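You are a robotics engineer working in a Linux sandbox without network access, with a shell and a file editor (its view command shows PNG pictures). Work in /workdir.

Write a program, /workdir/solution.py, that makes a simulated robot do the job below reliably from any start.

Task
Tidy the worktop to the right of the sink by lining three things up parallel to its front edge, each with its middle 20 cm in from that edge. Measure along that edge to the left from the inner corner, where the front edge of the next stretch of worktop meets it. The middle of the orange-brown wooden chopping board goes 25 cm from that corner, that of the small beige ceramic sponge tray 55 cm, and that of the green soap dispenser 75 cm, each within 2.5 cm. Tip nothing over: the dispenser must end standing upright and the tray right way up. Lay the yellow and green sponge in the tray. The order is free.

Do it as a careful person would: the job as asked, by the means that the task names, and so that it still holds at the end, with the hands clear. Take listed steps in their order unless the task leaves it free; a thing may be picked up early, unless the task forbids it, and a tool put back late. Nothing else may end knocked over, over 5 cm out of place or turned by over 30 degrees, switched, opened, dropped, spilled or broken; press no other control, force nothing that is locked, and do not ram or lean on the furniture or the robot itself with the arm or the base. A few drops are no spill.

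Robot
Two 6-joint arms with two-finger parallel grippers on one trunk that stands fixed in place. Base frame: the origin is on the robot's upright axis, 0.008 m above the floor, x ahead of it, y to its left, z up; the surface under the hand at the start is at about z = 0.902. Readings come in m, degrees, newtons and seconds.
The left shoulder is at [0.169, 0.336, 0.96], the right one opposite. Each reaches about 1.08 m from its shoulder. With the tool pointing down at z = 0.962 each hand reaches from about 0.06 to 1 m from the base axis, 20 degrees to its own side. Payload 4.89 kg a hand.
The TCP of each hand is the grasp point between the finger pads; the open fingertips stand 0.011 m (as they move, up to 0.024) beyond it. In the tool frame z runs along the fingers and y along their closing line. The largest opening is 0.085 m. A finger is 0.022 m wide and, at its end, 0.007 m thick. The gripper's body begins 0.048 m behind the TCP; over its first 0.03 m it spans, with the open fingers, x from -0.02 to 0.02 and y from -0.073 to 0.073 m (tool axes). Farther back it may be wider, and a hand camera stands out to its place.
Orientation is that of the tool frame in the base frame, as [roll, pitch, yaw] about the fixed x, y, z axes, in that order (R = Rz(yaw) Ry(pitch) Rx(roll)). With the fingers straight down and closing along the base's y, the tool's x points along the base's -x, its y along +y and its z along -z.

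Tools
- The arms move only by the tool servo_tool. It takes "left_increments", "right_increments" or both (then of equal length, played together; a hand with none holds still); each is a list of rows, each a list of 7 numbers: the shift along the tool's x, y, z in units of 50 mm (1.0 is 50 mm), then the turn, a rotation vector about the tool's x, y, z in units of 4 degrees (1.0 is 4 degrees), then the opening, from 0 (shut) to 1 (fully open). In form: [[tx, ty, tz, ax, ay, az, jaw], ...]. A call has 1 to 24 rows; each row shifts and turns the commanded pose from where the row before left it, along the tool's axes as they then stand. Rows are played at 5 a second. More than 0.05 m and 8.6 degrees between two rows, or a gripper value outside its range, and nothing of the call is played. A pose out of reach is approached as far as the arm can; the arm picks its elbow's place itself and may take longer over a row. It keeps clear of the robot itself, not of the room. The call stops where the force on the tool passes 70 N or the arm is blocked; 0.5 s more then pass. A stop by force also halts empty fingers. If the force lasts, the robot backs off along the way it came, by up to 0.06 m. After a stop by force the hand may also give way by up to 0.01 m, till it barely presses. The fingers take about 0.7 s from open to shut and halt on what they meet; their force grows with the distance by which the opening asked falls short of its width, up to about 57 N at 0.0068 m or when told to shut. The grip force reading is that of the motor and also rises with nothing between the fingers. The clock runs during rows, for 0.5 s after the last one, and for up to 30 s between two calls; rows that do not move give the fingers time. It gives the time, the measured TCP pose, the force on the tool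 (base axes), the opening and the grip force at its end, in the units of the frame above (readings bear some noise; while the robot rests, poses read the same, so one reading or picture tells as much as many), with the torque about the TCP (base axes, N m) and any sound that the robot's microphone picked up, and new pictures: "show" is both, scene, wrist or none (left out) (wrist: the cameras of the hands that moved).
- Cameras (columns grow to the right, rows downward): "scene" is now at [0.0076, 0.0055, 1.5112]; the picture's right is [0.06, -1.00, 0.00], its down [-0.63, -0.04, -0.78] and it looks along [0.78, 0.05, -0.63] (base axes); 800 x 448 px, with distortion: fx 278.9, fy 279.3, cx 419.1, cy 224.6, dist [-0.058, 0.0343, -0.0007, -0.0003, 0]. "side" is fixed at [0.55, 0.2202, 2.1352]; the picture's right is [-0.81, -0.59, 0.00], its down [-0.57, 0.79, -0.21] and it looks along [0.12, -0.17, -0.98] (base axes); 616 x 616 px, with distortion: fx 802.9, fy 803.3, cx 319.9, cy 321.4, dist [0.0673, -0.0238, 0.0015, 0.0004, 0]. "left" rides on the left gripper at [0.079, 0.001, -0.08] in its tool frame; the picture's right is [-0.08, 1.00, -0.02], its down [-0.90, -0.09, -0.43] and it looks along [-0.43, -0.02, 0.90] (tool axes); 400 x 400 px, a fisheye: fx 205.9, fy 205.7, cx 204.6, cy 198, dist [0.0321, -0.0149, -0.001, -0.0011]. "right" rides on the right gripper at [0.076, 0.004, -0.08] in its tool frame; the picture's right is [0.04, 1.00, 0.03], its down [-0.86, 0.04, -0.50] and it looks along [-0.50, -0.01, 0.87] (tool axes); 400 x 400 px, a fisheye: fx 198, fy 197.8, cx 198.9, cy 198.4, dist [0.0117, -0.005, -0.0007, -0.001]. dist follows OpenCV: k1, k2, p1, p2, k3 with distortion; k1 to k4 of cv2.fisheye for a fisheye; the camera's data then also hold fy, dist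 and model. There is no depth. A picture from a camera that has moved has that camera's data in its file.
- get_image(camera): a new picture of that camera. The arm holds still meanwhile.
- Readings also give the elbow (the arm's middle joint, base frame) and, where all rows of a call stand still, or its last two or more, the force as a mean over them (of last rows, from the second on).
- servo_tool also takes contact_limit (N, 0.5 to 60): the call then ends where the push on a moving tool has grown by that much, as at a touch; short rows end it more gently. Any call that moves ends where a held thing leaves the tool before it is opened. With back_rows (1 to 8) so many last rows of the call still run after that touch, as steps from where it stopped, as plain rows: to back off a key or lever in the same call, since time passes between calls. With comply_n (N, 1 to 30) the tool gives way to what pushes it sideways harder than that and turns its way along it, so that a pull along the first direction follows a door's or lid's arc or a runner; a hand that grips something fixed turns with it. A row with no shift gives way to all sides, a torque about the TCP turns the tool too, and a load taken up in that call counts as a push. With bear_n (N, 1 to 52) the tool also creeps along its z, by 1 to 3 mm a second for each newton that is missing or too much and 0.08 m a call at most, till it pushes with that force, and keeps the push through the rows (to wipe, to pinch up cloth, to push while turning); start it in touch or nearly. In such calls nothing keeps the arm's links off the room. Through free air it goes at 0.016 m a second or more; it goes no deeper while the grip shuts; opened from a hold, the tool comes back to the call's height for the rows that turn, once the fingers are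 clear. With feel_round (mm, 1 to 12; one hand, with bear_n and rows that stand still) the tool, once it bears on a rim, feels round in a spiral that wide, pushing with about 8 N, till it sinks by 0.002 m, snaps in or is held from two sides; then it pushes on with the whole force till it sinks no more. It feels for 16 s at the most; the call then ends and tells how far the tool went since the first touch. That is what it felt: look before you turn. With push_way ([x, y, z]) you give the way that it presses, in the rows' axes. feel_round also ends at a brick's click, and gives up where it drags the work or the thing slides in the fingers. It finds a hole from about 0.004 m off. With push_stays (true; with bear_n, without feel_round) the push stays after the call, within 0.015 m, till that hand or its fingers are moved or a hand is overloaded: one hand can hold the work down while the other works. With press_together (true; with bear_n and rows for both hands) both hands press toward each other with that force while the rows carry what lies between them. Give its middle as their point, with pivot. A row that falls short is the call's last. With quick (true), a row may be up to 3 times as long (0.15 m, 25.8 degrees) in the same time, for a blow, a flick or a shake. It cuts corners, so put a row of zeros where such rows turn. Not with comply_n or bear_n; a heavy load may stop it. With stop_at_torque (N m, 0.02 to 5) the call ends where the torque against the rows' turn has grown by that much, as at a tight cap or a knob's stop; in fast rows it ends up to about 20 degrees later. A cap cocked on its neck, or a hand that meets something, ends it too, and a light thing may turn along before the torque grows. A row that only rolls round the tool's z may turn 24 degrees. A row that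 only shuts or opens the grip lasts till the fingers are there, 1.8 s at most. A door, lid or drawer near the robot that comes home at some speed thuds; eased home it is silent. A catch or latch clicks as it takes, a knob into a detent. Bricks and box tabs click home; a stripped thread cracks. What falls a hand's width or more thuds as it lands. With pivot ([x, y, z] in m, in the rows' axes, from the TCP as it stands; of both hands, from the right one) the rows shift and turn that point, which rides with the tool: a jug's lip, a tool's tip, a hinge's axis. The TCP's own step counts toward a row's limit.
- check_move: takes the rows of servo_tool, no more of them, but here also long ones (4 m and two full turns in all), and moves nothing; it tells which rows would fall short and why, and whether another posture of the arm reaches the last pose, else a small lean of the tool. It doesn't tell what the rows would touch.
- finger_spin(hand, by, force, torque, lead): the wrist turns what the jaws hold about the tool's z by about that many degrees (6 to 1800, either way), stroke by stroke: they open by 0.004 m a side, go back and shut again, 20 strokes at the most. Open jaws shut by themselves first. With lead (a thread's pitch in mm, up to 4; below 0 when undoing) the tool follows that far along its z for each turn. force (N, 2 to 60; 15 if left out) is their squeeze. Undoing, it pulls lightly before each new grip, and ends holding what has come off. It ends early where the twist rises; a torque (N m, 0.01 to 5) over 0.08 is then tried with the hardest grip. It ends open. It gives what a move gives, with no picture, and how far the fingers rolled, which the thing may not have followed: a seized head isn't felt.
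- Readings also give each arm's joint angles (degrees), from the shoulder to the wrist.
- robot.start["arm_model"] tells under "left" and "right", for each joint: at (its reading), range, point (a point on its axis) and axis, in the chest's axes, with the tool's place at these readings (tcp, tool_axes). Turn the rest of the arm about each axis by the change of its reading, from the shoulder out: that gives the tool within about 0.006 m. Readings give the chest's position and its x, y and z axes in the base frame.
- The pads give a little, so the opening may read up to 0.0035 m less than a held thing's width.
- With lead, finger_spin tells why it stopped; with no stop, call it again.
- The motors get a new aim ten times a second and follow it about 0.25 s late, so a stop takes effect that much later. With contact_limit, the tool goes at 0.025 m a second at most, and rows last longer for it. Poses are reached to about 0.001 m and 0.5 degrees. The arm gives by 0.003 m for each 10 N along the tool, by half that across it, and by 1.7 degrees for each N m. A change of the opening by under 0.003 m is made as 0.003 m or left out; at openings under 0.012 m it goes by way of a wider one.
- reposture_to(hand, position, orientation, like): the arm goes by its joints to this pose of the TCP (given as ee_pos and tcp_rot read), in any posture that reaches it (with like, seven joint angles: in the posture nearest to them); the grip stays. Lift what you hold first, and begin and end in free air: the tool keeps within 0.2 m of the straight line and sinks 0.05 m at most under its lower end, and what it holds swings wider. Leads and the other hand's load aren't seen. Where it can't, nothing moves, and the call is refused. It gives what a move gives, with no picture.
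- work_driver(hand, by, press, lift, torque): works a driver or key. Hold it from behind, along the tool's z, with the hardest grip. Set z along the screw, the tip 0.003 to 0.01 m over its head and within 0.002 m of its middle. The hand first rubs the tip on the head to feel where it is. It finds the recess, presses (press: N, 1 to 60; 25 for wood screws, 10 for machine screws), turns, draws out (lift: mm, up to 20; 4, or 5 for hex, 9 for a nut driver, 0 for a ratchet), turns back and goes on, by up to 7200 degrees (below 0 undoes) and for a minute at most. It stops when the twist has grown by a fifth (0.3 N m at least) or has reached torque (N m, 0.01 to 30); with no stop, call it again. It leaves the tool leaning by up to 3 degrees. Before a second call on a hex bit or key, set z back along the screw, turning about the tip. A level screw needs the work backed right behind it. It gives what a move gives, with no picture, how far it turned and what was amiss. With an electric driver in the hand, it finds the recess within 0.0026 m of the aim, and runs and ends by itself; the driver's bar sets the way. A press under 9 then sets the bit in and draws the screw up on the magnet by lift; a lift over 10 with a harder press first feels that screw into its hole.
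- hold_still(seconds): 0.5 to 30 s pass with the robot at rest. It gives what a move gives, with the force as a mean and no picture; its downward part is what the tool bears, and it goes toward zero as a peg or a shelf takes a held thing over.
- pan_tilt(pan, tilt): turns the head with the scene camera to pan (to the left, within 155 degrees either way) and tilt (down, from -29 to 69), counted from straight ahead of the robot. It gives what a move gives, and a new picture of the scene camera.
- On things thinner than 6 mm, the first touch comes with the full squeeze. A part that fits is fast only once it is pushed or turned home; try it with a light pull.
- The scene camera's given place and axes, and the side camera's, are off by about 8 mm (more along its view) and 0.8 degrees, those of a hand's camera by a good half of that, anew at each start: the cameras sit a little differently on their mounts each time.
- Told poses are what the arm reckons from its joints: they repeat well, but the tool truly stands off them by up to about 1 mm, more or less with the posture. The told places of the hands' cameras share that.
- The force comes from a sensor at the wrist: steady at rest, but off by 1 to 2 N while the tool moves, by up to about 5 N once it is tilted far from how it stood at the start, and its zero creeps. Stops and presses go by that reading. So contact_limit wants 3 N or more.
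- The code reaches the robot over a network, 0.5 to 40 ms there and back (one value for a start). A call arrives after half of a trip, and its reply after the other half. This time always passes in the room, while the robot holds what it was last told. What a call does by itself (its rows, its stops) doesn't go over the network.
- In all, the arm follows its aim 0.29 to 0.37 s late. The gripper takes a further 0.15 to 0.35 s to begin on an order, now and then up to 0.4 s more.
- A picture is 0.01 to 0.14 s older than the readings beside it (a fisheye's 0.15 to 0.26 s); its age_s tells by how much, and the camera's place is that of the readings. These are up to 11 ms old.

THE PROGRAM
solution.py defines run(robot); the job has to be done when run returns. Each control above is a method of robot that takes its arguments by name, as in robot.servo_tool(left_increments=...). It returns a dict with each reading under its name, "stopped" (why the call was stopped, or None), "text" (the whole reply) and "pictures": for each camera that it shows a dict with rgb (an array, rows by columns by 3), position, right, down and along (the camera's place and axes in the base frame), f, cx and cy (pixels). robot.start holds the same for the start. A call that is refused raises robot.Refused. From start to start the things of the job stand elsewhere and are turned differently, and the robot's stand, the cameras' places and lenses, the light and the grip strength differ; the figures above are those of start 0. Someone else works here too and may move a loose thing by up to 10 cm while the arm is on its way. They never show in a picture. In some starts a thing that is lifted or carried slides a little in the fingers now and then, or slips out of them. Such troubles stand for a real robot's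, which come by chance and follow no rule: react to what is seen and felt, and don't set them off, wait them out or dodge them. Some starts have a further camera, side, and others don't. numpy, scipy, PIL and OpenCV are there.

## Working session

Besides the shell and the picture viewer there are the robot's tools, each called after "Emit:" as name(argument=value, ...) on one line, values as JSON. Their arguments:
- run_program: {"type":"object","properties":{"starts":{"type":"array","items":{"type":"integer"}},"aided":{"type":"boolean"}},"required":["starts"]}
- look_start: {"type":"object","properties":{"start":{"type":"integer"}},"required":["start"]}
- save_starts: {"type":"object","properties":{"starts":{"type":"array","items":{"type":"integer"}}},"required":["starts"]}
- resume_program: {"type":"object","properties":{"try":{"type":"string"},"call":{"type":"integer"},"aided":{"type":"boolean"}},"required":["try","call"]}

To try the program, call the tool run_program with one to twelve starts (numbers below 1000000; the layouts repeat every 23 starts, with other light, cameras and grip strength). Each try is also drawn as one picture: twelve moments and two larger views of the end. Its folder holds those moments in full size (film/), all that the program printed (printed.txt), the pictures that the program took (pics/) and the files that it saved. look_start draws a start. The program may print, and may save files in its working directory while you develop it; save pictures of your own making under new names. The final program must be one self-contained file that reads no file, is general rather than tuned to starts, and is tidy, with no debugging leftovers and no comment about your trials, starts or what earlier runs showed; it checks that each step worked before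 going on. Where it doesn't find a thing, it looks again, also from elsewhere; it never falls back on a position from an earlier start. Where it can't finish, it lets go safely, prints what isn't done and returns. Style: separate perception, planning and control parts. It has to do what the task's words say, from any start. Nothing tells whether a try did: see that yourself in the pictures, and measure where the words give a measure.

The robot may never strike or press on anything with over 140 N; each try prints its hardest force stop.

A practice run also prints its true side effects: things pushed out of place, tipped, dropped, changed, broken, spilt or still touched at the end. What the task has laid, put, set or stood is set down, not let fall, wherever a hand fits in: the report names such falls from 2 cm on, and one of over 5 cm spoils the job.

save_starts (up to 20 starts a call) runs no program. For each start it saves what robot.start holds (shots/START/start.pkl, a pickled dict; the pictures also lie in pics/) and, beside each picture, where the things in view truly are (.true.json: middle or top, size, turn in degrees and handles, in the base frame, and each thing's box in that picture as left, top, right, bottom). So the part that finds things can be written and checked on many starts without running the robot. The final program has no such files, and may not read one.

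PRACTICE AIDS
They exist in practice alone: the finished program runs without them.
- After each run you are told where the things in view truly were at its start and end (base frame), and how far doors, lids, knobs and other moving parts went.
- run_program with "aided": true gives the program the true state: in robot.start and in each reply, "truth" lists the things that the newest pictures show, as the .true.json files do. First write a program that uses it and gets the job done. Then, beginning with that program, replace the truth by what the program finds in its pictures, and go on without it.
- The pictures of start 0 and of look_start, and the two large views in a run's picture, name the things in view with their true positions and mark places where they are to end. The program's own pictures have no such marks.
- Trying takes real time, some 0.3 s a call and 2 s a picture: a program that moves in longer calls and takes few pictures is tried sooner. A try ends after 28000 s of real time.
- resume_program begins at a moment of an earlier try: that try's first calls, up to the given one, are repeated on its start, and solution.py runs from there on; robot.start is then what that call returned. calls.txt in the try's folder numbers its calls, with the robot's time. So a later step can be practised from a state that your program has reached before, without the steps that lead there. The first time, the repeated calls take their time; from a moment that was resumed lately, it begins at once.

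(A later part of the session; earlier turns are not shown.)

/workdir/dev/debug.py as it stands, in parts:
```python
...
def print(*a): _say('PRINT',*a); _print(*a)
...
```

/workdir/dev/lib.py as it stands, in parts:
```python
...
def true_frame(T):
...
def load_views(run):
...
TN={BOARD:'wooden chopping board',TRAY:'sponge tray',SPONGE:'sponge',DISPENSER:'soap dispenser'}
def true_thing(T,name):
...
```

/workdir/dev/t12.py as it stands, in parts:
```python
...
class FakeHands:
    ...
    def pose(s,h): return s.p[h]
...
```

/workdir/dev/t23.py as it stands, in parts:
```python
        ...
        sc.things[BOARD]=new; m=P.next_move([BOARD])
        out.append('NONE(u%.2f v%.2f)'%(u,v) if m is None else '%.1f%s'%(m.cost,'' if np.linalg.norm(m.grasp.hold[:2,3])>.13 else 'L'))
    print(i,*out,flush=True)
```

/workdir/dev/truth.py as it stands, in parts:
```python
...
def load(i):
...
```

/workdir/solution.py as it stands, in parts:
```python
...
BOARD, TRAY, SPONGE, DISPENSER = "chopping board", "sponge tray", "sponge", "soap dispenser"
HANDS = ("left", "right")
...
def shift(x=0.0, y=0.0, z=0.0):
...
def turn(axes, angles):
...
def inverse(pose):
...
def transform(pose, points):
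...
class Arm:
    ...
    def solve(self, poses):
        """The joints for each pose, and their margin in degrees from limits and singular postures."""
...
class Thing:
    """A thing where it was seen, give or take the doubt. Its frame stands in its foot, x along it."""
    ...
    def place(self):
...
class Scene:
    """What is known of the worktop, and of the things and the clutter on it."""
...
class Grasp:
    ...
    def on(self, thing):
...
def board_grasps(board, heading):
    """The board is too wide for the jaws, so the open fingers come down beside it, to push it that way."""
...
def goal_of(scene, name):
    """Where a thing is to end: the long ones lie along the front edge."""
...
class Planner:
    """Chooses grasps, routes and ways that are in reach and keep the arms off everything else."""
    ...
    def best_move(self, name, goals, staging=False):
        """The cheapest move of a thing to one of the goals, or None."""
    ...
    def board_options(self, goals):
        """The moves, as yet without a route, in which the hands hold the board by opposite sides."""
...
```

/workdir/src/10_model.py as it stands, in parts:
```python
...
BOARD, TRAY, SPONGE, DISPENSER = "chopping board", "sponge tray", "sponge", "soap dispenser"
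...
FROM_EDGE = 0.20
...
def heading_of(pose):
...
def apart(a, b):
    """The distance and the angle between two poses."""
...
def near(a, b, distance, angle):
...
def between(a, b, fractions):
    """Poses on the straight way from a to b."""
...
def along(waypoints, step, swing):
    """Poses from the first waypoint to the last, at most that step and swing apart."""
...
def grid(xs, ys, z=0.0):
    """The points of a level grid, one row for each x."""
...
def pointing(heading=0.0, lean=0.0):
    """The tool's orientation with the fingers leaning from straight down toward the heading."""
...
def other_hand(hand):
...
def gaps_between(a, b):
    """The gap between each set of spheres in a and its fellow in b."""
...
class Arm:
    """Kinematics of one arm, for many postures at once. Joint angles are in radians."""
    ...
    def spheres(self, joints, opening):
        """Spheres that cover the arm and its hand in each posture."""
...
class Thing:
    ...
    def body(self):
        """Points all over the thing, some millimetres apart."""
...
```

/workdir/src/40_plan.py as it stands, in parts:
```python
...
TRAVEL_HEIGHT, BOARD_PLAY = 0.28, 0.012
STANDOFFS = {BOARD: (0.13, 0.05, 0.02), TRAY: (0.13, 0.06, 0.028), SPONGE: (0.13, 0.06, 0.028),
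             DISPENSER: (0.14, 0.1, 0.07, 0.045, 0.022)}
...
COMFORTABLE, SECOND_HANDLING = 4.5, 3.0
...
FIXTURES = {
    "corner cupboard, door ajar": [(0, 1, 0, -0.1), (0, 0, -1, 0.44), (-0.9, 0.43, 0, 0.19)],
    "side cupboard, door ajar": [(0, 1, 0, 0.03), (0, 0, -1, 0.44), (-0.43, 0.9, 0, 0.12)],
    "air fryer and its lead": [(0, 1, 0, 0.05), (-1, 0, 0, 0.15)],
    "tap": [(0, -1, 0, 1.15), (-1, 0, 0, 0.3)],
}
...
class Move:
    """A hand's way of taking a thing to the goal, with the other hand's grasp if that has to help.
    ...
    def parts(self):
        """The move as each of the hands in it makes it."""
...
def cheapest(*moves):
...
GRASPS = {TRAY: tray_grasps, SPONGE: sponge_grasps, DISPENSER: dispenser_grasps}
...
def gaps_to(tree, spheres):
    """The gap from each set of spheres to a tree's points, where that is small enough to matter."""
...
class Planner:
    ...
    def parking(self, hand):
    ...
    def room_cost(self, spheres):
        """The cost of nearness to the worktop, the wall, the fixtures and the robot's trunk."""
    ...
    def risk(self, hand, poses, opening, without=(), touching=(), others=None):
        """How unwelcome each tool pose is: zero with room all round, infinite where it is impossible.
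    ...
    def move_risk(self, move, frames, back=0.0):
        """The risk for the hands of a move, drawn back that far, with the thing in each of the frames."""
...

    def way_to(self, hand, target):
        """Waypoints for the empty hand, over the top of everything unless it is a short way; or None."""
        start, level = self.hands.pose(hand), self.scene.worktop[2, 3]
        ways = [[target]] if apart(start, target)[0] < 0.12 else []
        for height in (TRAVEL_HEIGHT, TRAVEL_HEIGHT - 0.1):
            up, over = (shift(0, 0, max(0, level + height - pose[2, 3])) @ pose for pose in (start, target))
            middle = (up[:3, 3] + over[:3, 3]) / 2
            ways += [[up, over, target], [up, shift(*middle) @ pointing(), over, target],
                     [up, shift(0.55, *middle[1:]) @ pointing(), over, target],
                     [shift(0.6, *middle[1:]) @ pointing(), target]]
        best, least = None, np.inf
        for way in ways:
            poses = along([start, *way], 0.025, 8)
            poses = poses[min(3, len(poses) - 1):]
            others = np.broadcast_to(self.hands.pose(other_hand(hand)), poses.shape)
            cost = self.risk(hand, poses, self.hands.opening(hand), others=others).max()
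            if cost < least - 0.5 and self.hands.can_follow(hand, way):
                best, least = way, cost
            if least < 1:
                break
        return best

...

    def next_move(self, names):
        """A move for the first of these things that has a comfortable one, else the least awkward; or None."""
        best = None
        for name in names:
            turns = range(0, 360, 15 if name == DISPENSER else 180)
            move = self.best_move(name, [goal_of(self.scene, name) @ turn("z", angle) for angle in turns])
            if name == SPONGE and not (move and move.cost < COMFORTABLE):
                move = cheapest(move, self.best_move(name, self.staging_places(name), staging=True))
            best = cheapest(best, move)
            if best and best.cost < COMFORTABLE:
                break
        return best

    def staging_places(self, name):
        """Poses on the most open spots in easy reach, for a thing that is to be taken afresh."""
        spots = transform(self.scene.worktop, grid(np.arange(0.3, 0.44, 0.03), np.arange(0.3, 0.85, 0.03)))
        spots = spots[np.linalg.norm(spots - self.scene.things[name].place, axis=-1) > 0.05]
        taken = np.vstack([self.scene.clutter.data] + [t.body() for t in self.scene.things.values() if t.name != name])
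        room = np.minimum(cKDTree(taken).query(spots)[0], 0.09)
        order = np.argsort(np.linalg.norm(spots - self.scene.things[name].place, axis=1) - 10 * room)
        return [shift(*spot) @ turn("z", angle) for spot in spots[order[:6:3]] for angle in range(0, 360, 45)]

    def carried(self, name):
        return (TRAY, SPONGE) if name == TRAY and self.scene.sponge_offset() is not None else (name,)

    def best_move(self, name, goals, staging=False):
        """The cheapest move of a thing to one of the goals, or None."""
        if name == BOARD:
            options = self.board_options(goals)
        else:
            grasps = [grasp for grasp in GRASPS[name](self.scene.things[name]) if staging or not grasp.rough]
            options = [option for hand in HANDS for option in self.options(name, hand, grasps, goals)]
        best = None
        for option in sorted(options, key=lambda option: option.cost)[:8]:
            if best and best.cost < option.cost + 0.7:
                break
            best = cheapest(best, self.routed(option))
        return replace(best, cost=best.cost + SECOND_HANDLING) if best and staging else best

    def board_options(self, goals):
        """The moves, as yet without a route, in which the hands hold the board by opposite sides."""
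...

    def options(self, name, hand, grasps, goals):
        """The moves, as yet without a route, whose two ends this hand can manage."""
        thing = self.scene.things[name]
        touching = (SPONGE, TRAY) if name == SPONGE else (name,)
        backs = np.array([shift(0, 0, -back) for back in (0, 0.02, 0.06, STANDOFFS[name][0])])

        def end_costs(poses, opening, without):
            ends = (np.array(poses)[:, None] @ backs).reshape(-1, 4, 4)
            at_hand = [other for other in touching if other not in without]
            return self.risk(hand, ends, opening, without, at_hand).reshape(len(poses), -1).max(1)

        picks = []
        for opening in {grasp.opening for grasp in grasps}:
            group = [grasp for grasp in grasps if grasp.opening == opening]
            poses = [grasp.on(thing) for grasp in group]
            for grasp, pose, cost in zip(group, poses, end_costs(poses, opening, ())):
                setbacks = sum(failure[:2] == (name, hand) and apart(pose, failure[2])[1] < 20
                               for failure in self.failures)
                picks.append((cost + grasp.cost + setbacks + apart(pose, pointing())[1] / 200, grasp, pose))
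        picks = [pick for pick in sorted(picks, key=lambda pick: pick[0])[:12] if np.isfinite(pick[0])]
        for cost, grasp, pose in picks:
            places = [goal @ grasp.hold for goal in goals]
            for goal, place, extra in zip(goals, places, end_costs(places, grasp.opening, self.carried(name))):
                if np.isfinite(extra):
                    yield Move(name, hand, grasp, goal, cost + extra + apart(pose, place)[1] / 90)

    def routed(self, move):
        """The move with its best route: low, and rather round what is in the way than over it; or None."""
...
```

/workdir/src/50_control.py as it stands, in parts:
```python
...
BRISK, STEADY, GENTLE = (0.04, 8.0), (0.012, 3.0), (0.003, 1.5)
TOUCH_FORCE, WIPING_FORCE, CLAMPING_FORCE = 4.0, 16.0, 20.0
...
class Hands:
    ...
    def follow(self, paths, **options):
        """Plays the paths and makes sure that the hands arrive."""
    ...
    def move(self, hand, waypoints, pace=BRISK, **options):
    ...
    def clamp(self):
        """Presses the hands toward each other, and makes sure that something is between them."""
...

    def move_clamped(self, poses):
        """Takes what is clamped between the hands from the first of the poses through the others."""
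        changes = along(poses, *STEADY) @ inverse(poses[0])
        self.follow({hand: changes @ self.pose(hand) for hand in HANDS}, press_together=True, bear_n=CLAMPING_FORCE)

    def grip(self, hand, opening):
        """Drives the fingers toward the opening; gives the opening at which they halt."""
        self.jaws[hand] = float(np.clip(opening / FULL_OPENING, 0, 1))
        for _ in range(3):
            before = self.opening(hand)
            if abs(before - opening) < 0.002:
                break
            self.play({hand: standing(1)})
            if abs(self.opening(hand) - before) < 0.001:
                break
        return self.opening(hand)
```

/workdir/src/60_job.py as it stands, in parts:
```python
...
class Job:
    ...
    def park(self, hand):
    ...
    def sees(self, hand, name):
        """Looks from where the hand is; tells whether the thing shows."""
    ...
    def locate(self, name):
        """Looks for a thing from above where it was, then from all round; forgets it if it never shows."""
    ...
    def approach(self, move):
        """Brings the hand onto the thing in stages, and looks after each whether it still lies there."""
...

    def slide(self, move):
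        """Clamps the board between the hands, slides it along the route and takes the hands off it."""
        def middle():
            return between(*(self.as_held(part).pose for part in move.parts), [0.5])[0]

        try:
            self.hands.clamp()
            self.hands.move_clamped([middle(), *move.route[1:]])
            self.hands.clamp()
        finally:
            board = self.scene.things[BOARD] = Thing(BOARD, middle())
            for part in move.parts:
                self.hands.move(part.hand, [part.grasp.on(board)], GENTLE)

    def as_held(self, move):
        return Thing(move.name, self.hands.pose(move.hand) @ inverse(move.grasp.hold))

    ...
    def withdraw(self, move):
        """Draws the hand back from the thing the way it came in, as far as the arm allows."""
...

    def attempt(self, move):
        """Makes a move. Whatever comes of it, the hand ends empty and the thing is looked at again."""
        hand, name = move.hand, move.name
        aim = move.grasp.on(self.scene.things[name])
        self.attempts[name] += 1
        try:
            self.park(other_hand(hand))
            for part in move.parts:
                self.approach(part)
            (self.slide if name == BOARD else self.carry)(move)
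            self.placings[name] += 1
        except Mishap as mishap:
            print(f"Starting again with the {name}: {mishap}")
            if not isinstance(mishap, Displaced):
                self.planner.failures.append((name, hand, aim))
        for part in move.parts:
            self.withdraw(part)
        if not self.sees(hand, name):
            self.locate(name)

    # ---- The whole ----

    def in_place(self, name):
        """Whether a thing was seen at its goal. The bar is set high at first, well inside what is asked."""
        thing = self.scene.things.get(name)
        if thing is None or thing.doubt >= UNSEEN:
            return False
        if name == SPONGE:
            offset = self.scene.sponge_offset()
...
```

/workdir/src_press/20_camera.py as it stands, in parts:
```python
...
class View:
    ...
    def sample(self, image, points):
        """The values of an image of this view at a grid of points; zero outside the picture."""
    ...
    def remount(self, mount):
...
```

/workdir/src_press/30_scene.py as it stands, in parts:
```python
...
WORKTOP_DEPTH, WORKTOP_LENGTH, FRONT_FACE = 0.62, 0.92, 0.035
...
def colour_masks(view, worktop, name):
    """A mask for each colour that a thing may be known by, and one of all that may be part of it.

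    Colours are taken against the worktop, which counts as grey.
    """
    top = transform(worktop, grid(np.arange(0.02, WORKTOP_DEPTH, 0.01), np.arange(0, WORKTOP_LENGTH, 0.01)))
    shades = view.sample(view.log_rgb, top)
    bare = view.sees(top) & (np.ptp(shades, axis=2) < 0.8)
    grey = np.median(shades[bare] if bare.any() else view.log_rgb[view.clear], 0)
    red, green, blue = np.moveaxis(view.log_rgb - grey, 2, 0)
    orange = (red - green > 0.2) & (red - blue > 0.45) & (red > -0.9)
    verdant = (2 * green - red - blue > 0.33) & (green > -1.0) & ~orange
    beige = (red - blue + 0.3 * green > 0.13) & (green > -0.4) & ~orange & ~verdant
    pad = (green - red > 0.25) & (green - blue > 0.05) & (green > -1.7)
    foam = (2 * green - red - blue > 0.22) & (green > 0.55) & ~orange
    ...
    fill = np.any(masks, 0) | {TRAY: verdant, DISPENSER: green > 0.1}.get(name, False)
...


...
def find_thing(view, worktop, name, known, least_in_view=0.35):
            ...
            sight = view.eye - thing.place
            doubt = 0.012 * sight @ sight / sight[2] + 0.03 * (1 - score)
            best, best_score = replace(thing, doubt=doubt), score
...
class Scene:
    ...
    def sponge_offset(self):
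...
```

```bash
cd /workdir && python - <<'E'
p='src/50_control.py'; s=open(p).read()
s=s.replace("for hand in HANDS}, press_together=True, bear_n=CLAMPING_FORCE)","for hand in HANDS})")
open(p,'w').write(s)
E
cat src/*.py > solution.py
cat > dev/t27.py <<'E'
exec(open('/workdir/dev/t12.py').read().split("if __name__")[0])
def from_log(run,i):
    L=pickle.load(open(f'runs/{run}/log.pkl','rb')); e=L[i]; sc=Scene(e['worktop']); sc.things={n:Thing(n,*t) for n,t in e['things'].items()}
    sc.clutter=cKDTree(np.load(f'runs/{run}/clutter.npy')); H=FakeHands(e['st']); P=Planner(H,sc)
    H.p={h:shift(*e['st'][h+'_ee_pos'])@turn('xyz',e['st'][h+'_tcp_rot']) for h in HANDS}
    return sc,H,P
if __name__=='__main__':
  for run in ('015_start48','015_start53'):
    sc,H,P=from_log(run,-1); goals=[goal_of(sc,BOARD)@turn('z',a) for a in (0,180)]
    o=sorted(P.board_options(goals),key=lambda m:m.cost); print(run,transform(inverse(sc.worktop),sc.things[BOARD].place),[round(m.cost,1) for m in o],P.best_move(BOARD,goals) and 1)
    b=sc.things[BOARD]
    for hd in (0,180):
      for h in HANDS:
        for g in board_grasps(b,hd):
            p=np.array([g.on(b),g.on(b)@shift(0,0,-.13)]); 
            if (h=='left')==(p[0,1,3]>b.place[1]): print(h,g.cost,H.arms[h].solve(p)[1],np.degrees(H.arms[h].solve(p)[0][0]).round())
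E
python dev/t27.py; python dev/sec.py runs/015_start57 "sponge" 24 | cut -c1-150
```

```text
015_start48 [0.2156 0.248  0.    ] [] None
right 0.25 [50.8735 63.8302] [ -21.    9.  113.  122.   90. -110.]
right 0.0 [50.8881 63.8429] [-21.   9. 113. 122.  90.  70.]
right 0.55 [52.939  53.6993] [ -28.   10.  111.  114.   77. -118.]
right 0.3 [52.9528 66.8779] [-28.  10. 111. 114.  77.  62.]
left 0.25 [57.5381 41.6904] [ 39.  44.  60. 104.  90. -51.]
left 0.0 [46.3837 41.6702] [ 39.  44.  60. 104.  90. 129.]
left 0.55 [69.1052 64.5416] [ 35.  38.  73. 120.  78. -54.]
left 0.3 [49.4513 51.7243] [ 35.  39.  73. 120.  78. 126.]
015_start53 [0.2306 0.2575 0.    ] [] None
right 0.25 [47.3649 57.6567] [ -20.    6.  117.  122.   90. -117.]
right 0.0 [47.3808 60.6806] [-20.   6. 117. 122.  90.  63.]
right 0.55 [50.0297 46.8425] [ -27.    7.  113.  112.   78. -125.]
right 0.3 [50.7625 65.4851] [-27.   7. 113. 112.  78.  55.]
left 0.25 [69.9966 56.2123] [ 42.  37.  72. 109.  90. -41.]
left 0.0 [35.9868 35.9869] [ 42.  37.  72. 109.  90. 139.]
left 0.55 [70.9259 70.5383] [ 38.  31.  85. 127.  80. -44.]
left 0.3 [38.6523 40.7599] [ 38.  31.  85. 127.  80. 136.]
runs/015_start57
287.6 PLAN sponge right c4.9 g1.5 skew180 hop0 rough1 0.7s
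297.1 s r 1 {} h0.1476 F [-0.2, 1.0, 0.8] w 0.0847 0.1 
300.6 #50 r onge(u0.460 v0.535 d4 s1.00 e[0 1]/-0 tNone)
305.2 #51 r onge(u0.462 v0.533 d5 s0.98 e[-2  2]/2 tNone)
308.2 #52 r onge(u0.475 v0.519 d8 s0.92 e[-17  15]/-1 tNone)
308.2 PRINT Starting again with the sponge: it lies elsewhere now
312.1 #53 r onge(u0.460 v0.535 d4 s1.00 e[0 1]/0 tNone)
312.1 PLAN sponge right c5.0 g1.6 skew188 hop0 rough1 0.7s
312.1 s r 1 {} h0.1473 F [0.1, 1.1, 0.5] w 0.0847 0.1 
314.9 #54 r onge(u0.460 v0.536 d4 s1.00 e[0 1]/0 tNone)
319.5 #55 r onge(u0.461 v0.533 d4 s0.99 e[-2  1]/1 tNone)
322.5 #56 r onge(u0.474 v0.519 d9 s0.93 e[-18  13]/2 tNone)
322.5 PRINT Starting again with the sponge: it lies elsewhere now
326.4 #57 r onge(u0.460 v0.536 d4 s1.00 e[1 1]/1 tNone)
326.4 PLAN sponge right c4.9 g1.5 skew180 hop0 rough1 0.7s
326.4 s r 1 {} h0.1465 F [-0.9, 0.7, 0.9] w 0.0847 0.1 
329.1 #58 r onge(u0.460 v0.535 d4 s1.00 e[0 1]/0 tNone)
333.7 #59 r onge(u0.461 v0.534 d5 s0.98 e[-2  2]/-3 tNone)
336.8 #60 r onge(u0.477 v0.521 d7 s0.92 e[-16  16]/-1 tNone)
336.8 PRINT Starting again with the sponge: it lies elsewhere now
340.5 #61 r onge(u0.460 v0.535 d5 s1.01 e[0 1]/0 tNone)
340.5 PLAN sponge right c4.9 g1.5 skew180 hop0 rough1 0.7s
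340.5 s r 1 {} h0.1458 F [-0.2, 1.1, 1.0] w 0.0847 0.0 
343.4 #62 r onge(u0.460 v0.536 d4 s1.00 e[0 1]/0 tNone)
```

```bash
cd /workdir && cat > dev/t28.py <<'E'
exec(open('/workdir/dev/t27.py').read().split("\nif __name__")[0])
sc,H,P=from_log('015_start53',-1); b=sc.things[BOARD]
for hd in (0,180):
  for h in HANDS:
    for g in board_grasps(b,hd):
        p=np.array([g.on(b),g.on(b)@shift(0,0,-.13)])
        if (h=='left')==(p[0,1,3]>b.place[1]):
            S=H.arms[h].spheres(H.arms[h].solve(p)[0],.085); print(h,g.cost,P.room_cost(S),{n[-4:]:gaps_to(t.tree,S).round(3)[0] for n,t in sc.things.items()})
print(b.scale,b.pose[2,3]-sc.worktop[2,3])
sc,H,P=from_log('015_start53',18); b=sc.things[BOARD]; goals=[goal_of(sc,BOARD)@turn('z',a) for a in (0,180)]
o=sorted(P.board_options(goals),key=lambda m:m.cost); print([round(m.cost,1) for m in o],P.best_move(BOARD,goals) and P.best_move(BOARD,goals).cost,b.scale)
E
python dev/t28.py; python dev/mm.py 3 1.0 015_start57:50,51,52; grep -E "#1[6-8] " runs/015_start53/debug.txt
```

```text
right 0.25 [1.1762    inf] {'oard': np.float64(0.012), 'tray': np.float64(inf), 'nser': np.float64(inf), 'onge': np.float64(inf)}
right 0.0 [1.188   inf] {'oard': np.float64(0.012), 'tray': np.float64(inf), 'nser': np.float64(inf), 'onge': np.float64(inf)}
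right 0.55 [inf inf] {'oard': np.float64(0.013), 'tray': np.float64(inf), 'nser': np.float64(inf), 'onge': np.float64(inf)}
right 0.3 [inf inf] {'oard': np.float64(0.013), 'tray': np.float64(inf), 'nser': np.float64(inf), 'onge': np.float64(inf)}
left 0.25 [0. 0.] {'oard': np.float64(0.012), 'tray': np.float64(0.051), 'nser': np.float64(inf), 'onge': np.float64(0.054)}
left 0.0 [0. 0.] {'oard': np.float64(0.012), 'tray': np.float64(0.051), 'nser': np.float64(inf), 'onge': np.float64(0.089)}
left 0.55 [0. 0.] {'oard': np.float64(0.013), 'tray': np.float64(0.032), 'nser': np.float64(0.031), 'onge': np.float64(0.028)}
left 0.3 [0. 0.] {'oard': np.float64(0.013), 'tray': np.float64(0.045), 'nser': np.float64(0.031), 'onge': np.float64(0.064)}
0.9990747863155878 0.0
[] None 0.9990747863155878
 87.9 #16 l oard(u0.439 v0.229 d4 s0.97 e[-1  3]/1 t0)
104.0 #17 r oard(u0.258 v0.231 d5 s1.00 e[ 1 -1]/-1 t0)
120.5 #18 l tray(u0.810 v0.346 d4 s0.99 e[-1  0]/0 t0)
```

View /workdir/dev/m.png

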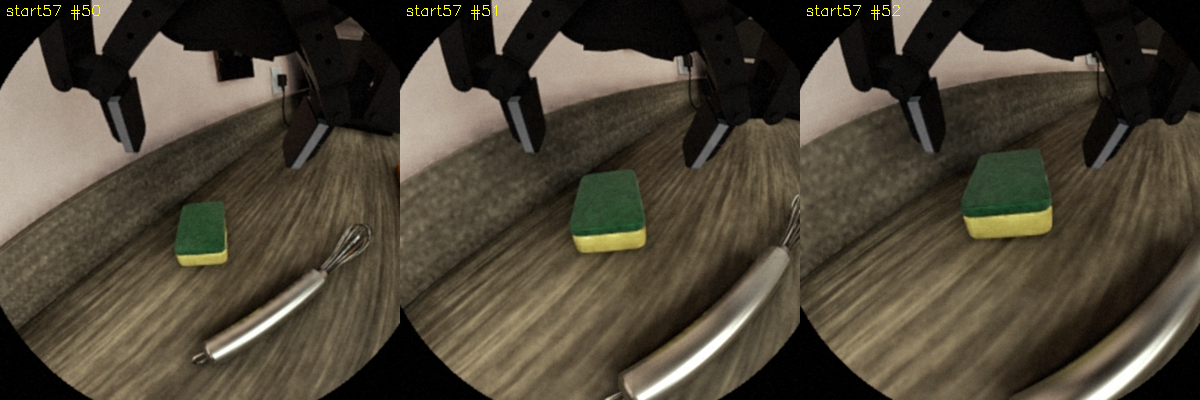

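```bash
cd /workdir && python - <<'E'
p='src/40_plan.py'; s=open(p).read()
s=s.replace('"air fryer and its lead": [(0, 1, 0, 0.05), (-1, 0, 0, 0.15)]','"air fryer": [(0, 1, 0, 0.12), (-1, 0, 0, 0.21)]')
s=s.replace("BOARD: (0.13, 0.05, 0.02)","BOARD: (0.09, 0.05, 0.02)")
s=s.replace('''        for height in (TRAVEL_HEIGHT, TRAVEL_HEIGHT - 0.1):
            up, over = (shift(0, 0, max(0, level + height - pose[2, 3])) @ pose for pose in (start, target))
''','''        for aside, height in product((0, 0.09), (level + TRAVEL_HEIGHT, level + TRAVEL_HEIGHT - 0.1)):
            up, over = (shift(0, aside, max(0, height - pose[2, 3])) @ pose for pose in (start, target))
''')
open(p,'w').write(s)
E
cat > dev/t29.py <<'E'
exec(open('/workdir/dev/lib.py').read())
run='runs/015_start57'; V,arms=load_views(run); L=pickle.load(open(run+'/log.pkl','rb'))
v=V[52]; v.remount(L[52]['mount']); W=L[52]['worktop']
top=transform(W,grid(np.arange(0.02,WORKTOP_DEPTH,0.01),np.arange(0,WORKTOP_LENGTH,0.01))); sh=v.sample(v.log_rgb,top); bare=v.sees(top)&(np.ptp(sh,axis=2)<0.8); grey=np.median(sh[bare],0)
d=(v.log_rgb-grey)[::-1,::-1]
for y in range(138,222,6): r,g,b=d[y,205:215].mean(0); print(y,'g-r %.2f g-b %.2f g %.2f'%(g-r,g-b,g))
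gr=(sh[bare]-grey); print(np.percentile(gr[:,1]-gr[:,0],[50,90,99,99.9]))
E
python dev/t29.py; cat dev/t19.py
```

```text
138 g-r -0.05 g-b -0.09 g -0.50
144 g-r -0.08 g-b 0.05 g -0.97
150 g-r 0.08 g-b 0.05 g -0.43
156 g-r 0.29 g-b 0.02 g 0.01
162 g-r 0.32 g-b 0.04 g 0.02
168 g-r 0.33 g-b 0.04 g 0.02
174 g-r 0.34 g-b 0.04 g 0.04
180 g-r 0.38 g-b 0.04 g 0.04
186 g-r 0.42 g-b 0.07 g 0.08
192 g-r 0.43 g-b 0.09 g 0.02
198 g-r 0.47 g-b 0.09 g 0.04
204 g-r 0.73 g-b 0.19 g 0.08
210 g-r 0.78 g-b 0.18 g -0.16
216 g-r 0.02 g-b 0.23 g 0.99
[-0.0779  0.2545  0.5164  0.7722]
exec(open('/workdir/dev/t16.py').read().split("if __name__")[0])
import inspect as _i
src=open('src/30_scene.py').read(); a=src.index('def colour_masks'); b=src.index('def first_guesses'); fn=src[a:b]
mode=sys.argv[1]
if mode in'BC':
    rule={'B':"(verdant & (green - red > 0.22)) | ((2*green-red-blue > np.maximum(0.22, 0.5 - 0.6 * green)) & ~orange)",'C':"(verdant & (green - red > 0.25)) | ((2*green-red-blue > 0.22) & (green > 0.65) & ~orange)"}[mode]
    exec(fn.replace("SPONGE: verdant,","SPONGE: %s,"%rule).replace("also = {","also = {SPONGE: verdant | (green < -0.8), "))
if mode=='C': OUTLINES[SPONGE]=np.vstack([ring(.02,.04,.025,.003),ring(.026,.04,.025,.003)])
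R={}; BAD=[]
for a,k,v,W,th,s,t in data():
    th={**th,TRAY:t}; th.pop(SPONGE,None); x=find_thing(v,W,SPONGE,th)
    k+=' near' if np.linalg.norm(v.eye-s.place)<.2 else ' far'; k+=' Y' if a.startswith('007_start22') and int(a.split(':')[1])>33 else ''
    R.setdefault(k,[]).append((np.nan,)*3 if x is None else (np.linalg.norm((x.place-s.place)[:2])*1000,abs(wrapped(heading_of(x.pose)-heading_of(s.pose),180)),x.scale))
    if not R[k][-1][0]<4.5: BAD.append(a+" %.0f"%R[k][-1][0])
print(BAD)
for k,r in sorted(R.items()):
    r=np.array(r); print(mode,k,'n',len(r),'missed',np.isnan(r[:,0]).sum(),'pos',np.nanpercentile(r[:,0],(50,90,100)).round(1),'ang',np.nanpercentile(r[:,1],(50,90,100)).round(1),'scale',np.nanpercentile(r[:,2],(0,50,100)).round(3))
```

```bash
cd /workdir && sed -i "s/out.append('NONE(u%.2f v%.2f)'%(u,v) if m is None else '%.1f%s'%(m.cost,/H.p={h:P.parking(h) for h in HANDS}; w=m and P.way_to('right',m.grasp.on(new)@shift(0,0,-STANDOFFS[BOARD][0])); H.p['right']=m and m.goal@m.grasp.hold@shift(0,0,-STANDOFFS[BOARD][0]); w2=m and P.way_to('right',P.parking('right')); out.append('NONE(u%.2f v%.2f)'%(u,v) if m is None else '%s%.1f%s'%('' if w and w2 else 'X',m.cost,/" dev/t23.py; (python dev/t23.py 0 1 2 3 4 5 6 7 8 9 10 11 > /tmp/a.txt & python dev/t23.py 12 13 14 15 16 17 18 19 20 21 22 > /tmp/b.txt; wait); cat /tmp/a.txt /tmp/b.txt
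```

```text
0 X1.0 X1.0 X1.0 X1.0 X1.0
1 X1.0 X1.0 X1.0 X1.2 X1.0 X1.0
2 X1.0 X1.0 X1.0 X1.0 X1.0
3 X1.0 X1.2 X1.0 X1.0 X1.0
4 X1.0 X1.2 X1.0 X1.0 X1.0 X1.2 X1.0
5 X1.0 X1.9 X1.0 X1.1 X1.0 X1.2 X1.0
6 X1.0 X1.3 X1.0 X1.0 X2.2 X1.2
7 X1.0 X1.0 X1.2 X1.0
8 X1.3 NONE(u0.19 v0.14) X1.3 X1.5 X1.3
9 X1.0 X1.0 X1.0 X1.0 X1.0
10 X1.0 2.0 X1.0 X1.2 X1.0
11 X1.0 X1.0 X1.0 X1.0 X1.0
12 X1.0 X1.6 X1.0 X1.2 X1.0 X1.2 X1.0
13 X1.0 X1.0 X1.2 X1.0 X2.0
14 X1.0 X1.3 X1.3
15 X1.0 X1.0 X1.0 X1.1 X1.0
16 X1.0 X1.2 X1.0 X1.2 X1.0 X1.2
17 X1.0 X1.2 X1.0 X1.2 X1.0
18 X1.0 X1.5 X1.0 X1.2 X1.2 X1.0
19 1.8 1.9 1.8 1.8 2.2 2.4
20 X1.0 X1.0 X1.0 X1.2
21 1.8 1.8 2.0 1.8 1.9
22 X1.0 X1.2 X1.0 X1.9 X1.0 X1.2
```

```bash
cd /workdir && cat > dev/t30.py <<'E'
exec(open('/workdir/dev/t12.py').read().split("if __name__")[0])
st,T=load(0); F=true_frame(T); sc=Scene(F); sc.things={n:true_thing(T,n) for n in TN}; H=FakeHands(st); P=Planner(H,sc); H.p={h:P.parking(h) for h in HANDS}
m=P.next_move([BOARD]); print(P.way_to('right',m.grasp.on(sc.things[BOARD])@shift(0,0,-.09)) is not None)
end=m.goal@m.grasp.hold@shift(0,0,-.09); park=P.parking('right'); print(transform(inverse(F),[end[:3,3],park[:3,3]]))
poses=along([end,shift(0,.09,.08)@end,park],0.03,30); A=H.arms['right']; S=A.spheres(A.solve(poses)[0],.085); C=transform(inverse(F),S[...,:3])
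for n,pl in FIXTURES.items():
    pl=np.transpose(pl); g=(C@pl[:3]+pl[3]).max(2)-S[...,3]; print(n,g.min(1).round(3),C.reshape(-1,3)[g.argmin()])
print(P.risk('right',poses,.085))
E
python dev/t30.py
```

```text
True
[[0.2    0.0759 0.1051]
 [0.0303 0.1725 0.28  ]]
corner cupboard, door ajar [ 0.021  0.005 -0.011 -0.008  0.001  0.01   0.028  0.049  0.073  0.099  0.124  0.149  0.177] [0.1975 0.0401 0.4046]
side cupboard, door ajar [0.021 0.008 0.016 0.027 0.038 0.049 0.063 0.079 0.097 0.117 0.137 0.159 0.181] [0.1987 0.0221 0.3886]
air fryer [0.078 0.091 0.097 0.107 0.106 0.105 0.121 0.14  0.16  0.178 0.198 0.209 0.21 ] [0.2    0.0042 0.3726]
tap [0.792 0.79  0.788 0.785 0.779 0.774 0.766 0.758 0.749 0.739 0.73  0.719 0.708] [-0.4113  0.3775  0.4552]
[0.6646 4.765     inf    inf 3.6878 1.7696 0.0111 0.     0.     0.     0.     0.     0.    ]
```

```bash
cd /workdir && python - <<'E'
p='src/40_plan.py'; s=open(p).read()
a=s.index('    def way_to(self'); b=s.index('        best, least = None, np.inf\n        for way in ways')
s=s[:a]+'''    def way_to(self, hand, target):
        """Waypoints for the empty hand, by choice over the top of everything unless it is near; or None."""
        start, top = self.hands.pose(hand), self.scene.worktop[2, 3] + TRAVEL_HEIGHT
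        ways = []
        for back, height in product((0, 0.12), (top, top - 0.1)):
            up, over = (shift(-back, 0, max(0, height - pose[2, 3])) @ pose for pose in (start, target))
            middle = (up[:3, 3] + over[:3, 3]) / 2
            ways += [[up, over, target], [up, shift(*middle) @ pointing(), over, target],
                     [up, shift(0.55, *middle[1:]) @ pointing(), over, target],
                     [shift(0.6 - back, *middle[1:]) @ pointing(), target]]
        ways.insert(0 if apart(start, target)[0] < 0.12 else len(ways), [target])
'''+s[b:]
open(p,'w').write(s)

p='src/30_scene.py'; s=open(p).read()
s=s.replace("pad = (green - red > 0.25) & (green - blue > 0.05) & (green > -1.7)","pad = (green - red > 0.25) & (green - blue > -0.02) & (green > -1.7)")
s=s.replace("doubt = 0.012 * sight @ sight / sight[2] + 0.03 * (1 - score)","misfit = 0.03 * (1 - score) + 0.3 * max(0, abs(thing.scale - 1) - 0.04)\n            doubt = 0.012 * sight @ sight / sight[2] + misfit")
open(p,'w').write(s)

p='src/60_job.py'; s=open(p).read()
a=s.index('    def attempt(self'); b=s.index('    # ---- The whole ----')
s=s[:a]+'''    def attempt(self, move):
        """Makes a move. Whatever comes of it, the hand ends empty and the thing is looked at again."""
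        hand, name = move.hand, move.name
        before, blamed = self.scene.things[name], False
        self.attempts[name] += 1
        try:
            self.park(other_hand(hand))
            for part in move.parts:
                self.approach(part)
            (self.slide if name == BOARD else self.carry)(move)
            self.placings[name] += 1
        except Mishap as mishap:
            print(f"Starting again with the {name}: {mishap}")
            blamed = not isinstance(mishap, Displaced)
        for part in move.parts:
            self.withdraw(part)
        if not self.sees(hand, name):
            self.locate(name)
        if blamed or near(self.scene.things.get(name, before).pose, before.pose, 0.008, 5):
            self.planner.failures.append((name, hand, move.grasp.on(before)))

'''+s[b:]
open(p,'w').write(s)
E
(python dev/t23.py 0 2 4 6 8 10 12 14 19 21 > /tmp/a.txt & python dev/t19.py D > /tmp/b.txt; wait); cat /tmp/a.txt /tmp/b.txt
```

```text
0 1.0 1.0 1.0 1.0 1.0
2 1.0 1.0 1.0 1.0 1.0
4 1.0 1.2 1.0 1.0 1.0 1.2 1.0
6 X1.0 X1.3 1.0 1.0 X2.2 X1.2
8 1.3 NONE(u0.19 v0.14) X1.3 1.5 1.3
10 X1.0 X2.0 1.0 1.2 1.0
12 1.0 1.6 1.0 1.2 1.0 X1.2 1.0
14 1.0 1.3 1.3
19 1.8 1.9 1.8 1.8 2.2 2.4
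21 1.8 1.8 2.0 1.8 1.9
['007_start1:26 5']
D top far n 47 missed 0 pos [1.4 2.2 3.3] ang [0.4 0.8 1.1] scale [0.994 1.004 1.017]
D top far Y n 2 missed 0 pos [0.7 0.9 1. ] ang [0.3 0.4 0.4] scale [0.999 1.005 1.01 ]
D top near n 77 missed 0 pos [1.3 2.3 4.9] ang [0.4 0.9 1.4] scale [0.984 1.011 1.031]
D top near Y n 3 missed 0 pos [0.8 1.  1. ] ang [0.2 0.2 0.2] scale [1.005 1.006 1.01 ]
D tray far n 72 missed 0 pos [1.  1.9 3.2] ang [0.4 1.1 1.8] scale [0.989 0.995 1.016]
D tray far Y n 6 missed 0 pos [1.8 2.7 3.4] ang [0.3 0.8 0.8] scale [0.99  0.997 1.014]
D tray near n 28 missed 0 pos [1.8 2.5 2.9] ang [0.6 1.1 1.3] scale [0.986 1.004 1.018]
```

```bash
cd /workdir && cat > dev/t30.py <<'E'
exec(open('/workdir/dev/t12.py').read().split("if __name__")[0])
for i in (6,10):
    st,T=load(i); F=true_frame(T); sc=Scene(F); sc.things={n:true_thing(T,n) for n in TN}; H=FakeHands(st); P=Planner(H,sc); H.p={h:P.parking(h) for h in HANDS}
    m=P.next_move([BOARD]); end=m.grasp.on(sc.things[BOARD])@shift(0,0,-.09); print(P.way_to('right',end) is not None)
    park=P.parking('right'); print(transform(inverse(F),[end[:3,3],park[:3,3]]).ravel())
    poses=along([end,shift(-.12,0,.08)@end,park],0.03,30); A=H.arms['right']; S=A.spheres(A.solve(poses)[0],.085); C=transform(inverse(F),S[...,:3])
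    for n,pl in list(FIXTURES.items())[:2]:
        pl=np.transpose(pl); g=(C@pl[:3]+pl[3]).max(2)-S[...,3]; print(n,g.min(1).round(3),C.reshape(-1,3)[g.argmin()])
    print(P.risk('right',poses,.085))
E
python dev/t30.py
```

```text
False
[0.1877 0.0839 0.1051 0.0854 0.1715 0.28  ]
corner cupboard, door ajar [0.021 0.005 0.003 0.024 0.046 0.067 0.076 0.088 0.104 0.114 0.126] [0.1642 0.0157 0.4047]
side cupboard, door ajar [0.021 0.008 0.018 0.027 0.037 0.047 0.074 0.096 0.11  0.125 0.139] [0.1882 0.0161 0.3887]
[0.6764 4.9496 3.9376 0.1683 0.     0.     0.     0.     0.     0.     0.    ]
False
[0.2552 0.1821 0.1051 0.1401 0.1802 0.28  ]
corner cupboard, door ajar [ 0.021  0.005 -0.011  0.004  0.025  0.046  0.051  0.062  0.072  0.081] [0.2319 0.1113 0.4047]
side cupboard, door ajar [0.038 0.036 0.049 0.063 0.077 0.092 0.098 0.107 0.119 0.131] [0.1019 0.0066 0.3724]
[0.3385 2.7173    inf 3.0009 0.1182 0.     0.     0.     0.     0.    ]
```

```bash
cd /workdir && python - <<'E'
p='src/40_plan.py'; s=open(p).read()
a=s.index('        start, top = self.hands.pose(hand)'); b=s.index('        ways.insert(0 if')
s=s[:a]+'''        def exits(pose):
            rise = self.scene.worktop[2, 3] + TRAVEL_HEIGHT - pose[2, 3]
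            return [shift(-back, 0, max(0, up)) @ pose for back, up in ((0, rise), (0, rise - 0.1), (0.1, 0))]

        start, ways = self.hands.pose(hand), []
        for up, over in product(exits(start), exits(target)):
            x, y, z = (up[:3, 3] + over[:3, 3]) / 2
            ways += [[up, over, target], [up, shift(x, y, z) @ pointing(), over, target],
                     [up, shift(0.55, y, z) @ pointing(), over, target], [shift(0.6, y, z) @ pointing(), target]]
'''+s[b:]
open(p,'w').write(s)
E
time (python dev/t23.py 0 2 4 6 8 10 12 14 19 21 > /tmp/a.txt & python dev/t23.py 1 3 5 7 9 11 13 16 18 22 > /tmp/b.txt; wait); cat /tmp/a.txt /tmp/b.txt
```

```text
0 1.0 1.0 1.0 1.0 1.0
2 1.0 1.0 1.0 1.0 1.0
4 1.0 1.2 1.0 1.0 1.0 1.2 1.0
6 1.0 1.3 1.0 1.0 2.2 1.2
8 1.3 NONE(u0.19 v0.14) 1.3 1.5 1.3
10 1.0 2.0 1.0 1.2 1.0
12 1.0 1.6 1.0 1.2 1.0 1.2 1.0
14 1.0 1.3 1.3
19 1.8 1.9 1.8 1.8 2.2 2.4
21 1.8 1.8 2.0 1.8 1.9
1 1.0 1.0 1.0 1.2 1.0 1.0
3 1.0 1.2 1.0 1.0 1.0
5 1.0 1.9 1.0 1.1 1.0 1.2 1.0
7 1.0 1.0 1.2 1.0
9 1.0 1.0 1.0 1.0 1.0
11 1.0 1.0 1.0 1.0 1.0
13 1.0 1.0 1.2 1.0 2.0
16 1.0 1.2 1.0 1.2 1.0 1.2
18 1.0 1.5 1.0 1.2 1.2 1.0
22 1.0 1.2 1.0 1.9 1.0 1.2
real	1m58.585s
user	3m50.931s
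sys	0m0.223s
```

```bash
cd /workdir && cat > dev/t31.py <<'E'
exec(open('/workdir/dev/t12.py').read().split("if __name__")[0])
i=8; st,T=load(i); F=true_frame(T); sc=Scene(F); sc.things={n:true_thing(T,n) for n in TN}; H=FakeHands(st); P=Planner(H,sc); b=sc.things[BOARD]
for k in range(1,7):
    new=replace(b,pose=shift(*(0.09*np.array([np.cos(k*np.pi/3+i),np.sin(k*np.pi/3+i)])))@b.pose@turn('z',(-15,15)[k%2])); v,u,_=transform(inverse(F),new.place)
    if abs(u-.19)<.01 and abs(v-.14)<.01: break
sc.things[BOARD]=new; print(k,new.place,heading_of(new.pose)); goal=min([goal_of(sc,BOARD)@turn('z',a) for a in (0,180)],key=lambda g:apart(g,new.pose)[1])
for hd in range(0,360,90):
  for lr,ll in ((1,1),(3,3),(3,1),(1,3)):
    G={'right':list(board_grasps(new,hd))[lr],'left':list(board_grasps(new,hd+180))[ll]}; S={}; o=[]
    for h in HANDS:
        p=np.array([new.pose,goal])@G[h].hold; j,m=H.arms[h].solve(p); S[h]=s=H.arms[h].spheres(j,.085)
        o.append((h[0],m.round(),P.room_cost(s).round(1),np.min([gaps_between(s[:,a],s[:,c]) for a,c in ((Arm.HAND,Arm.FOREARM),(Arm.HAND,Arm.UPPER_ARM),(Arm.WRIST,Arm.UPPER_ARM))],0).round(2)))
    bulky=s[0,:,3]>.03; g=gaps_between(S['left'][:,bulky],S['right'][:,bulky])
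    if g.min()>-0.03: print(hd,lr,ll,*[' '.join(map(str,x)) for x in o],g.round(3))
E
python dev/t31.py
```

```text
3 [ 0.4151 -0.546   0.9   ] -60.00000000000001
0 1 1 l [-inf -inf] [inf inf] [0.05 0.04] r [19. 39.] [0. 0.] [0.07 0.07] [0.145 0.118]
0 3 3 l [-inf -inf] [inf inf] [-0.01 -0.03] r [13. 41.] [0. 0.] [0.05 0.06] [0.198 0.181]
0 3 1 l [-inf -inf] [inf inf] [0.05 0.04] r [13. 41.] [0. 0.] [0.05 0.06] [0.134 0.11 ]
0 1 3 l [-inf -inf] [inf inf] [-0.01 -0.03] r [19. 39.] [0. 0.] [0.07 0.07] [0.188 0.178]
90 1 1 l [-inf -inf] [inf inf] [0.07 0.07] r [ 23. -inf] [0. 0.] [0.07 0.07] [0.095 0.138]
90 3 3 l [-inf -inf] [inf inf] [0.08 0.07] r [ 20. -inf] [0. 0.] [0.08 0.05] [0.127 0.174]
90 3 1 l [-inf -inf] [inf inf] [0.07 0.07] r [ 20. -inf] [0. 0.] [0.08 0.05] [0.106 0.147]
90 1 3 l [-inf -inf] [inf inf] [0.08 0.07] r [ 23. -inf] [0. 0.] [0.07 0.07] [0.14  0.181]
180 1 1 l [-inf  27.] [0. 0.] [0.07 0.07] r [47. 42.] [0. 0.] [0.07 0.07] [-0.009  0.058]
180 3 3 l [-inf  41.] [0. 0.] [0.07 0.07] r [58. 47.] [0. 0.] [0.07 0.07] [-0.015  0.12 ]
180 3 1 l [-inf  27.] [0. 0.] [0.07 0.07] r [58. 47.] [0. 0.] [0.07 0.07] [-0.015  0.09 ]
180 1 3 l [-inf  41.] [0. 0.] [0.07 0.07] r [47. 42.] [0. 0.] [0.07 0.07] [-0.006  0.09 ]
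270 1 1 l [-inf -inf] [inf inf] [0.07 0.07] r [41. 53.] [0. 0.] [0.07 0.07] [0.026 0.009]
270 3 3 l [-inf -inf] [inf inf] [0.06 0.07] r [49. 65.] [0. 0.] [0.06 0.07] [ 0.015 -0.013]
270 3 1 l [-inf -inf] [inf inf] [0.07 0.07] r [49. 65.] [0. 0.] [0.06 0.07] [0.041 0.052]
270 1 3 l [-inf -inf] [inf inf] [0.06 0.07] r [41. 53.] [0. 0.] [0.07 0.07] [0.001 0.005]
```

```bash
cd /workdir && python - <<'E'
p='src/40_plan.py'; s=open(p).read()
a=s.index('    def next_move(self'); b=s.index('    def options(self')
s=s[:a]+'''    def next_move(self, names):
        """A move for the first of these things that has a comfortable one, else the least awkward; or None."""
        best = None
        for name in names:
            move = self.best_of(self.direct_options(name))
            if not (move and move.cost < COMFORTABLE):
                move = cheapest(move, self.best_of(self.staging_options(name), SECOND_HANDLING))
            best = cheapest(best, move)
            if best and best.cost < COMFORTABLE:
                break
        return best

    def best_of(self, options, surcharge=0.0):
        """The move that is cheapest once it has a route, or None."""
        best = None
        for option in sorted(options, key=lambda option: option.cost)[:8]:
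            if option.cost + 0.7 >= (best.cost if best else np.inf):
                break
            best = cheapest(best, self.routed(option))
        return best and replace(best, cost=best.cost + surcharge)

    def direct_options(self, name):
        """The moves, as yet without a route, that take a thing to its goal."""
        thing, step = self.scene.things[name], 15 if name == DISPENSER else 180
        goals = [goal_of(self.scene, name) @ turn("z", angle) for angle in range(0, 360, step)]
        if name == BOARD:
            return self.clampings(thing, min(goals, key=lambda goal: apart(thing.pose, goal)[1]))
        return self.carryings(thing, [grasp for grasp in GRASPS[name](thing) if not grasp.rough], goals)

    def staging_options(self, name):
        """The moves, as yet without a route, that bring a thing to where it can be taken better."""
        thing = self.scene.things[name]
        if name == BOARD:
            return self.nudges(thing)
        spots = transform(self.scene.worktop, grid(np.arange(0.3, 0.44, 0.03), np.arange(0.3, 0.85, 0.03)))
        spots = spots[np.linalg.norm(spots - thing.place, axis=-1) > 0.05]
        others = [other.body() for other in self.scene.things.values() if other is not thing]
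        room = np.minimum(cKDTree(np.vstack([self.scene.clutter.data, *others])).query(spots)[0], 0.09)
        order = np.argsort(np.linalg.norm(spots - thing.place, axis=1) - 10 * room)
        goals = [shift(*spot) @ turn("z", angle) for spot in spots[order[:6:3]] for angle in range(0, 360, 45)]
        return self.carryings(thing, list(GRASPS[name](thing)), goals) if name == SPONGE else ()

    def carried(self, name):
        return (TRAY, SPONGE) if name == TRAY and self.scene.sponge_offset() is not None else (name,)

    def clampings(self, board, goal):
        """The hands hold the board by opposite sides."""
        for heading in range(0, 360, 90):
            for right, left in product(board_grasps(board, heading), board_grasps(board, heading + 180)):
                yield self.weighed(Move(BOARD, "right", right, goal, right.cost + left.cost, helping=left))

    def nudges(self, board):
        """One hand pushes the board toward where both can get at it, but not near the front edge."""
        handy = self.scene.worktop @ shift(FROM_EDGE, 0.4)
        for hand, heading in product(HANDS, range(0, 360, 90)):
            goal = board.pose @ turn("z", heading) @ shift(0.08) @ turn("z", -heading)
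            gain = apart(board.pose, handy)[0] - apart(goal, handy)[0]
            if gain > 0.02 and (inverse(self.scene.worktop) @ goal)[0, 3] > 0.07:
                for grasp in board_grasps(board, heading):
                    yield self.weighed(Move(BOARD, hand, grasp, goal, grasp.cost + 0.1 / gain))

    def weighed(self, move):
        """A move of the board, with the risk at its two ends added to its cost."""
        ends = np.array([self.scene.things[BOARD].pose, move.goal])
        risk = np.max([self.move_risk(move, ends, back) for back in (0, STANDOFFS[BOARD][0])])
        return replace(move, cost=move.cost + risk)

'''+s[b:]
s=s.replace('''    def options(self, name, hand, grasps, goals):
        """The moves, as yet without a route, whose two ends this hand can manage."""
        thing = self.scene.things[name]
''','''    def carryings(self, thing, grasps, goals):
        return [move for hand in HANDS for move in self.carryings_by(hand, thing, grasps, goals)]

    def carryings_by(self, hand, thing, grasps, goals):
        """The moves with one of the grasps to one of the goals whose two ends this hand can manage."""
        name = thing.name
''')
open(p,'w').write(s)

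p='src/50_control.py'; s=open(p).read()
a=s.index('    def move_clamped'); b=s.index('    def grip(')
s=s[:a]+'''    def shove(self, hands, poses):
        """Moves the hands along with a thing that goes from the first of the poses through the others."""
        changes = along(poses, *STEADY) @ inverse(poses[0])
        self.follow({hand: changes @ self.pose(hand) for hand in hands})

'''+s[b:]
open(p,'w').write(s)

p='src/60_job.py'; s=open(p).read()
a=s.index('    def slide(self'); b=s.index('    def as_held(')
s=s[:a]+'''    def slide(self, move):
        """Slides the board along the route, clamped if both hands are at it, and takes them off it."""
        def middle():
            return between(self.as_held(move).pose, self.as_held(move.parts[-1]).pose, [0.5])[0]

        try:
            if move.helping:
                self.hands.clamp()
            self.hands.shove([part.hand for part in move.parts], [middle(), *move.route[1:]])
        finally:
            board = self.scene.things[BOARD] = Thing(BOARD, middle())
            for part in move.parts:
                self.hands.move(part.hand, [part.grasp.on(board)], GENTLE)

'''+s[b:]
open(p,'w').write(s)
E
python dev/t23.py 8; sed -n 40,60p dev/t12.py
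```

```text
8 1.3 4.8L 1.3 1.5 1.3
        out.append('%s%s %s c%.1f(g%.1f) L%.0f w%s%s %.0fs'%(m.name[-4:],'' if done else '*',m.hand[0],m.cost,m.grasp.cost,sum(p[2,3]-F[2,3]>.03 for p in m.route),len(w) if w else 'X',len(w2) if w2 else 'X',time.time()-t))
        sc.things[m.name]=replace(th,pose=m.goal)
        if done: todo.remove(m.name)
    print(i,' | '.join(out),flush=True)
```

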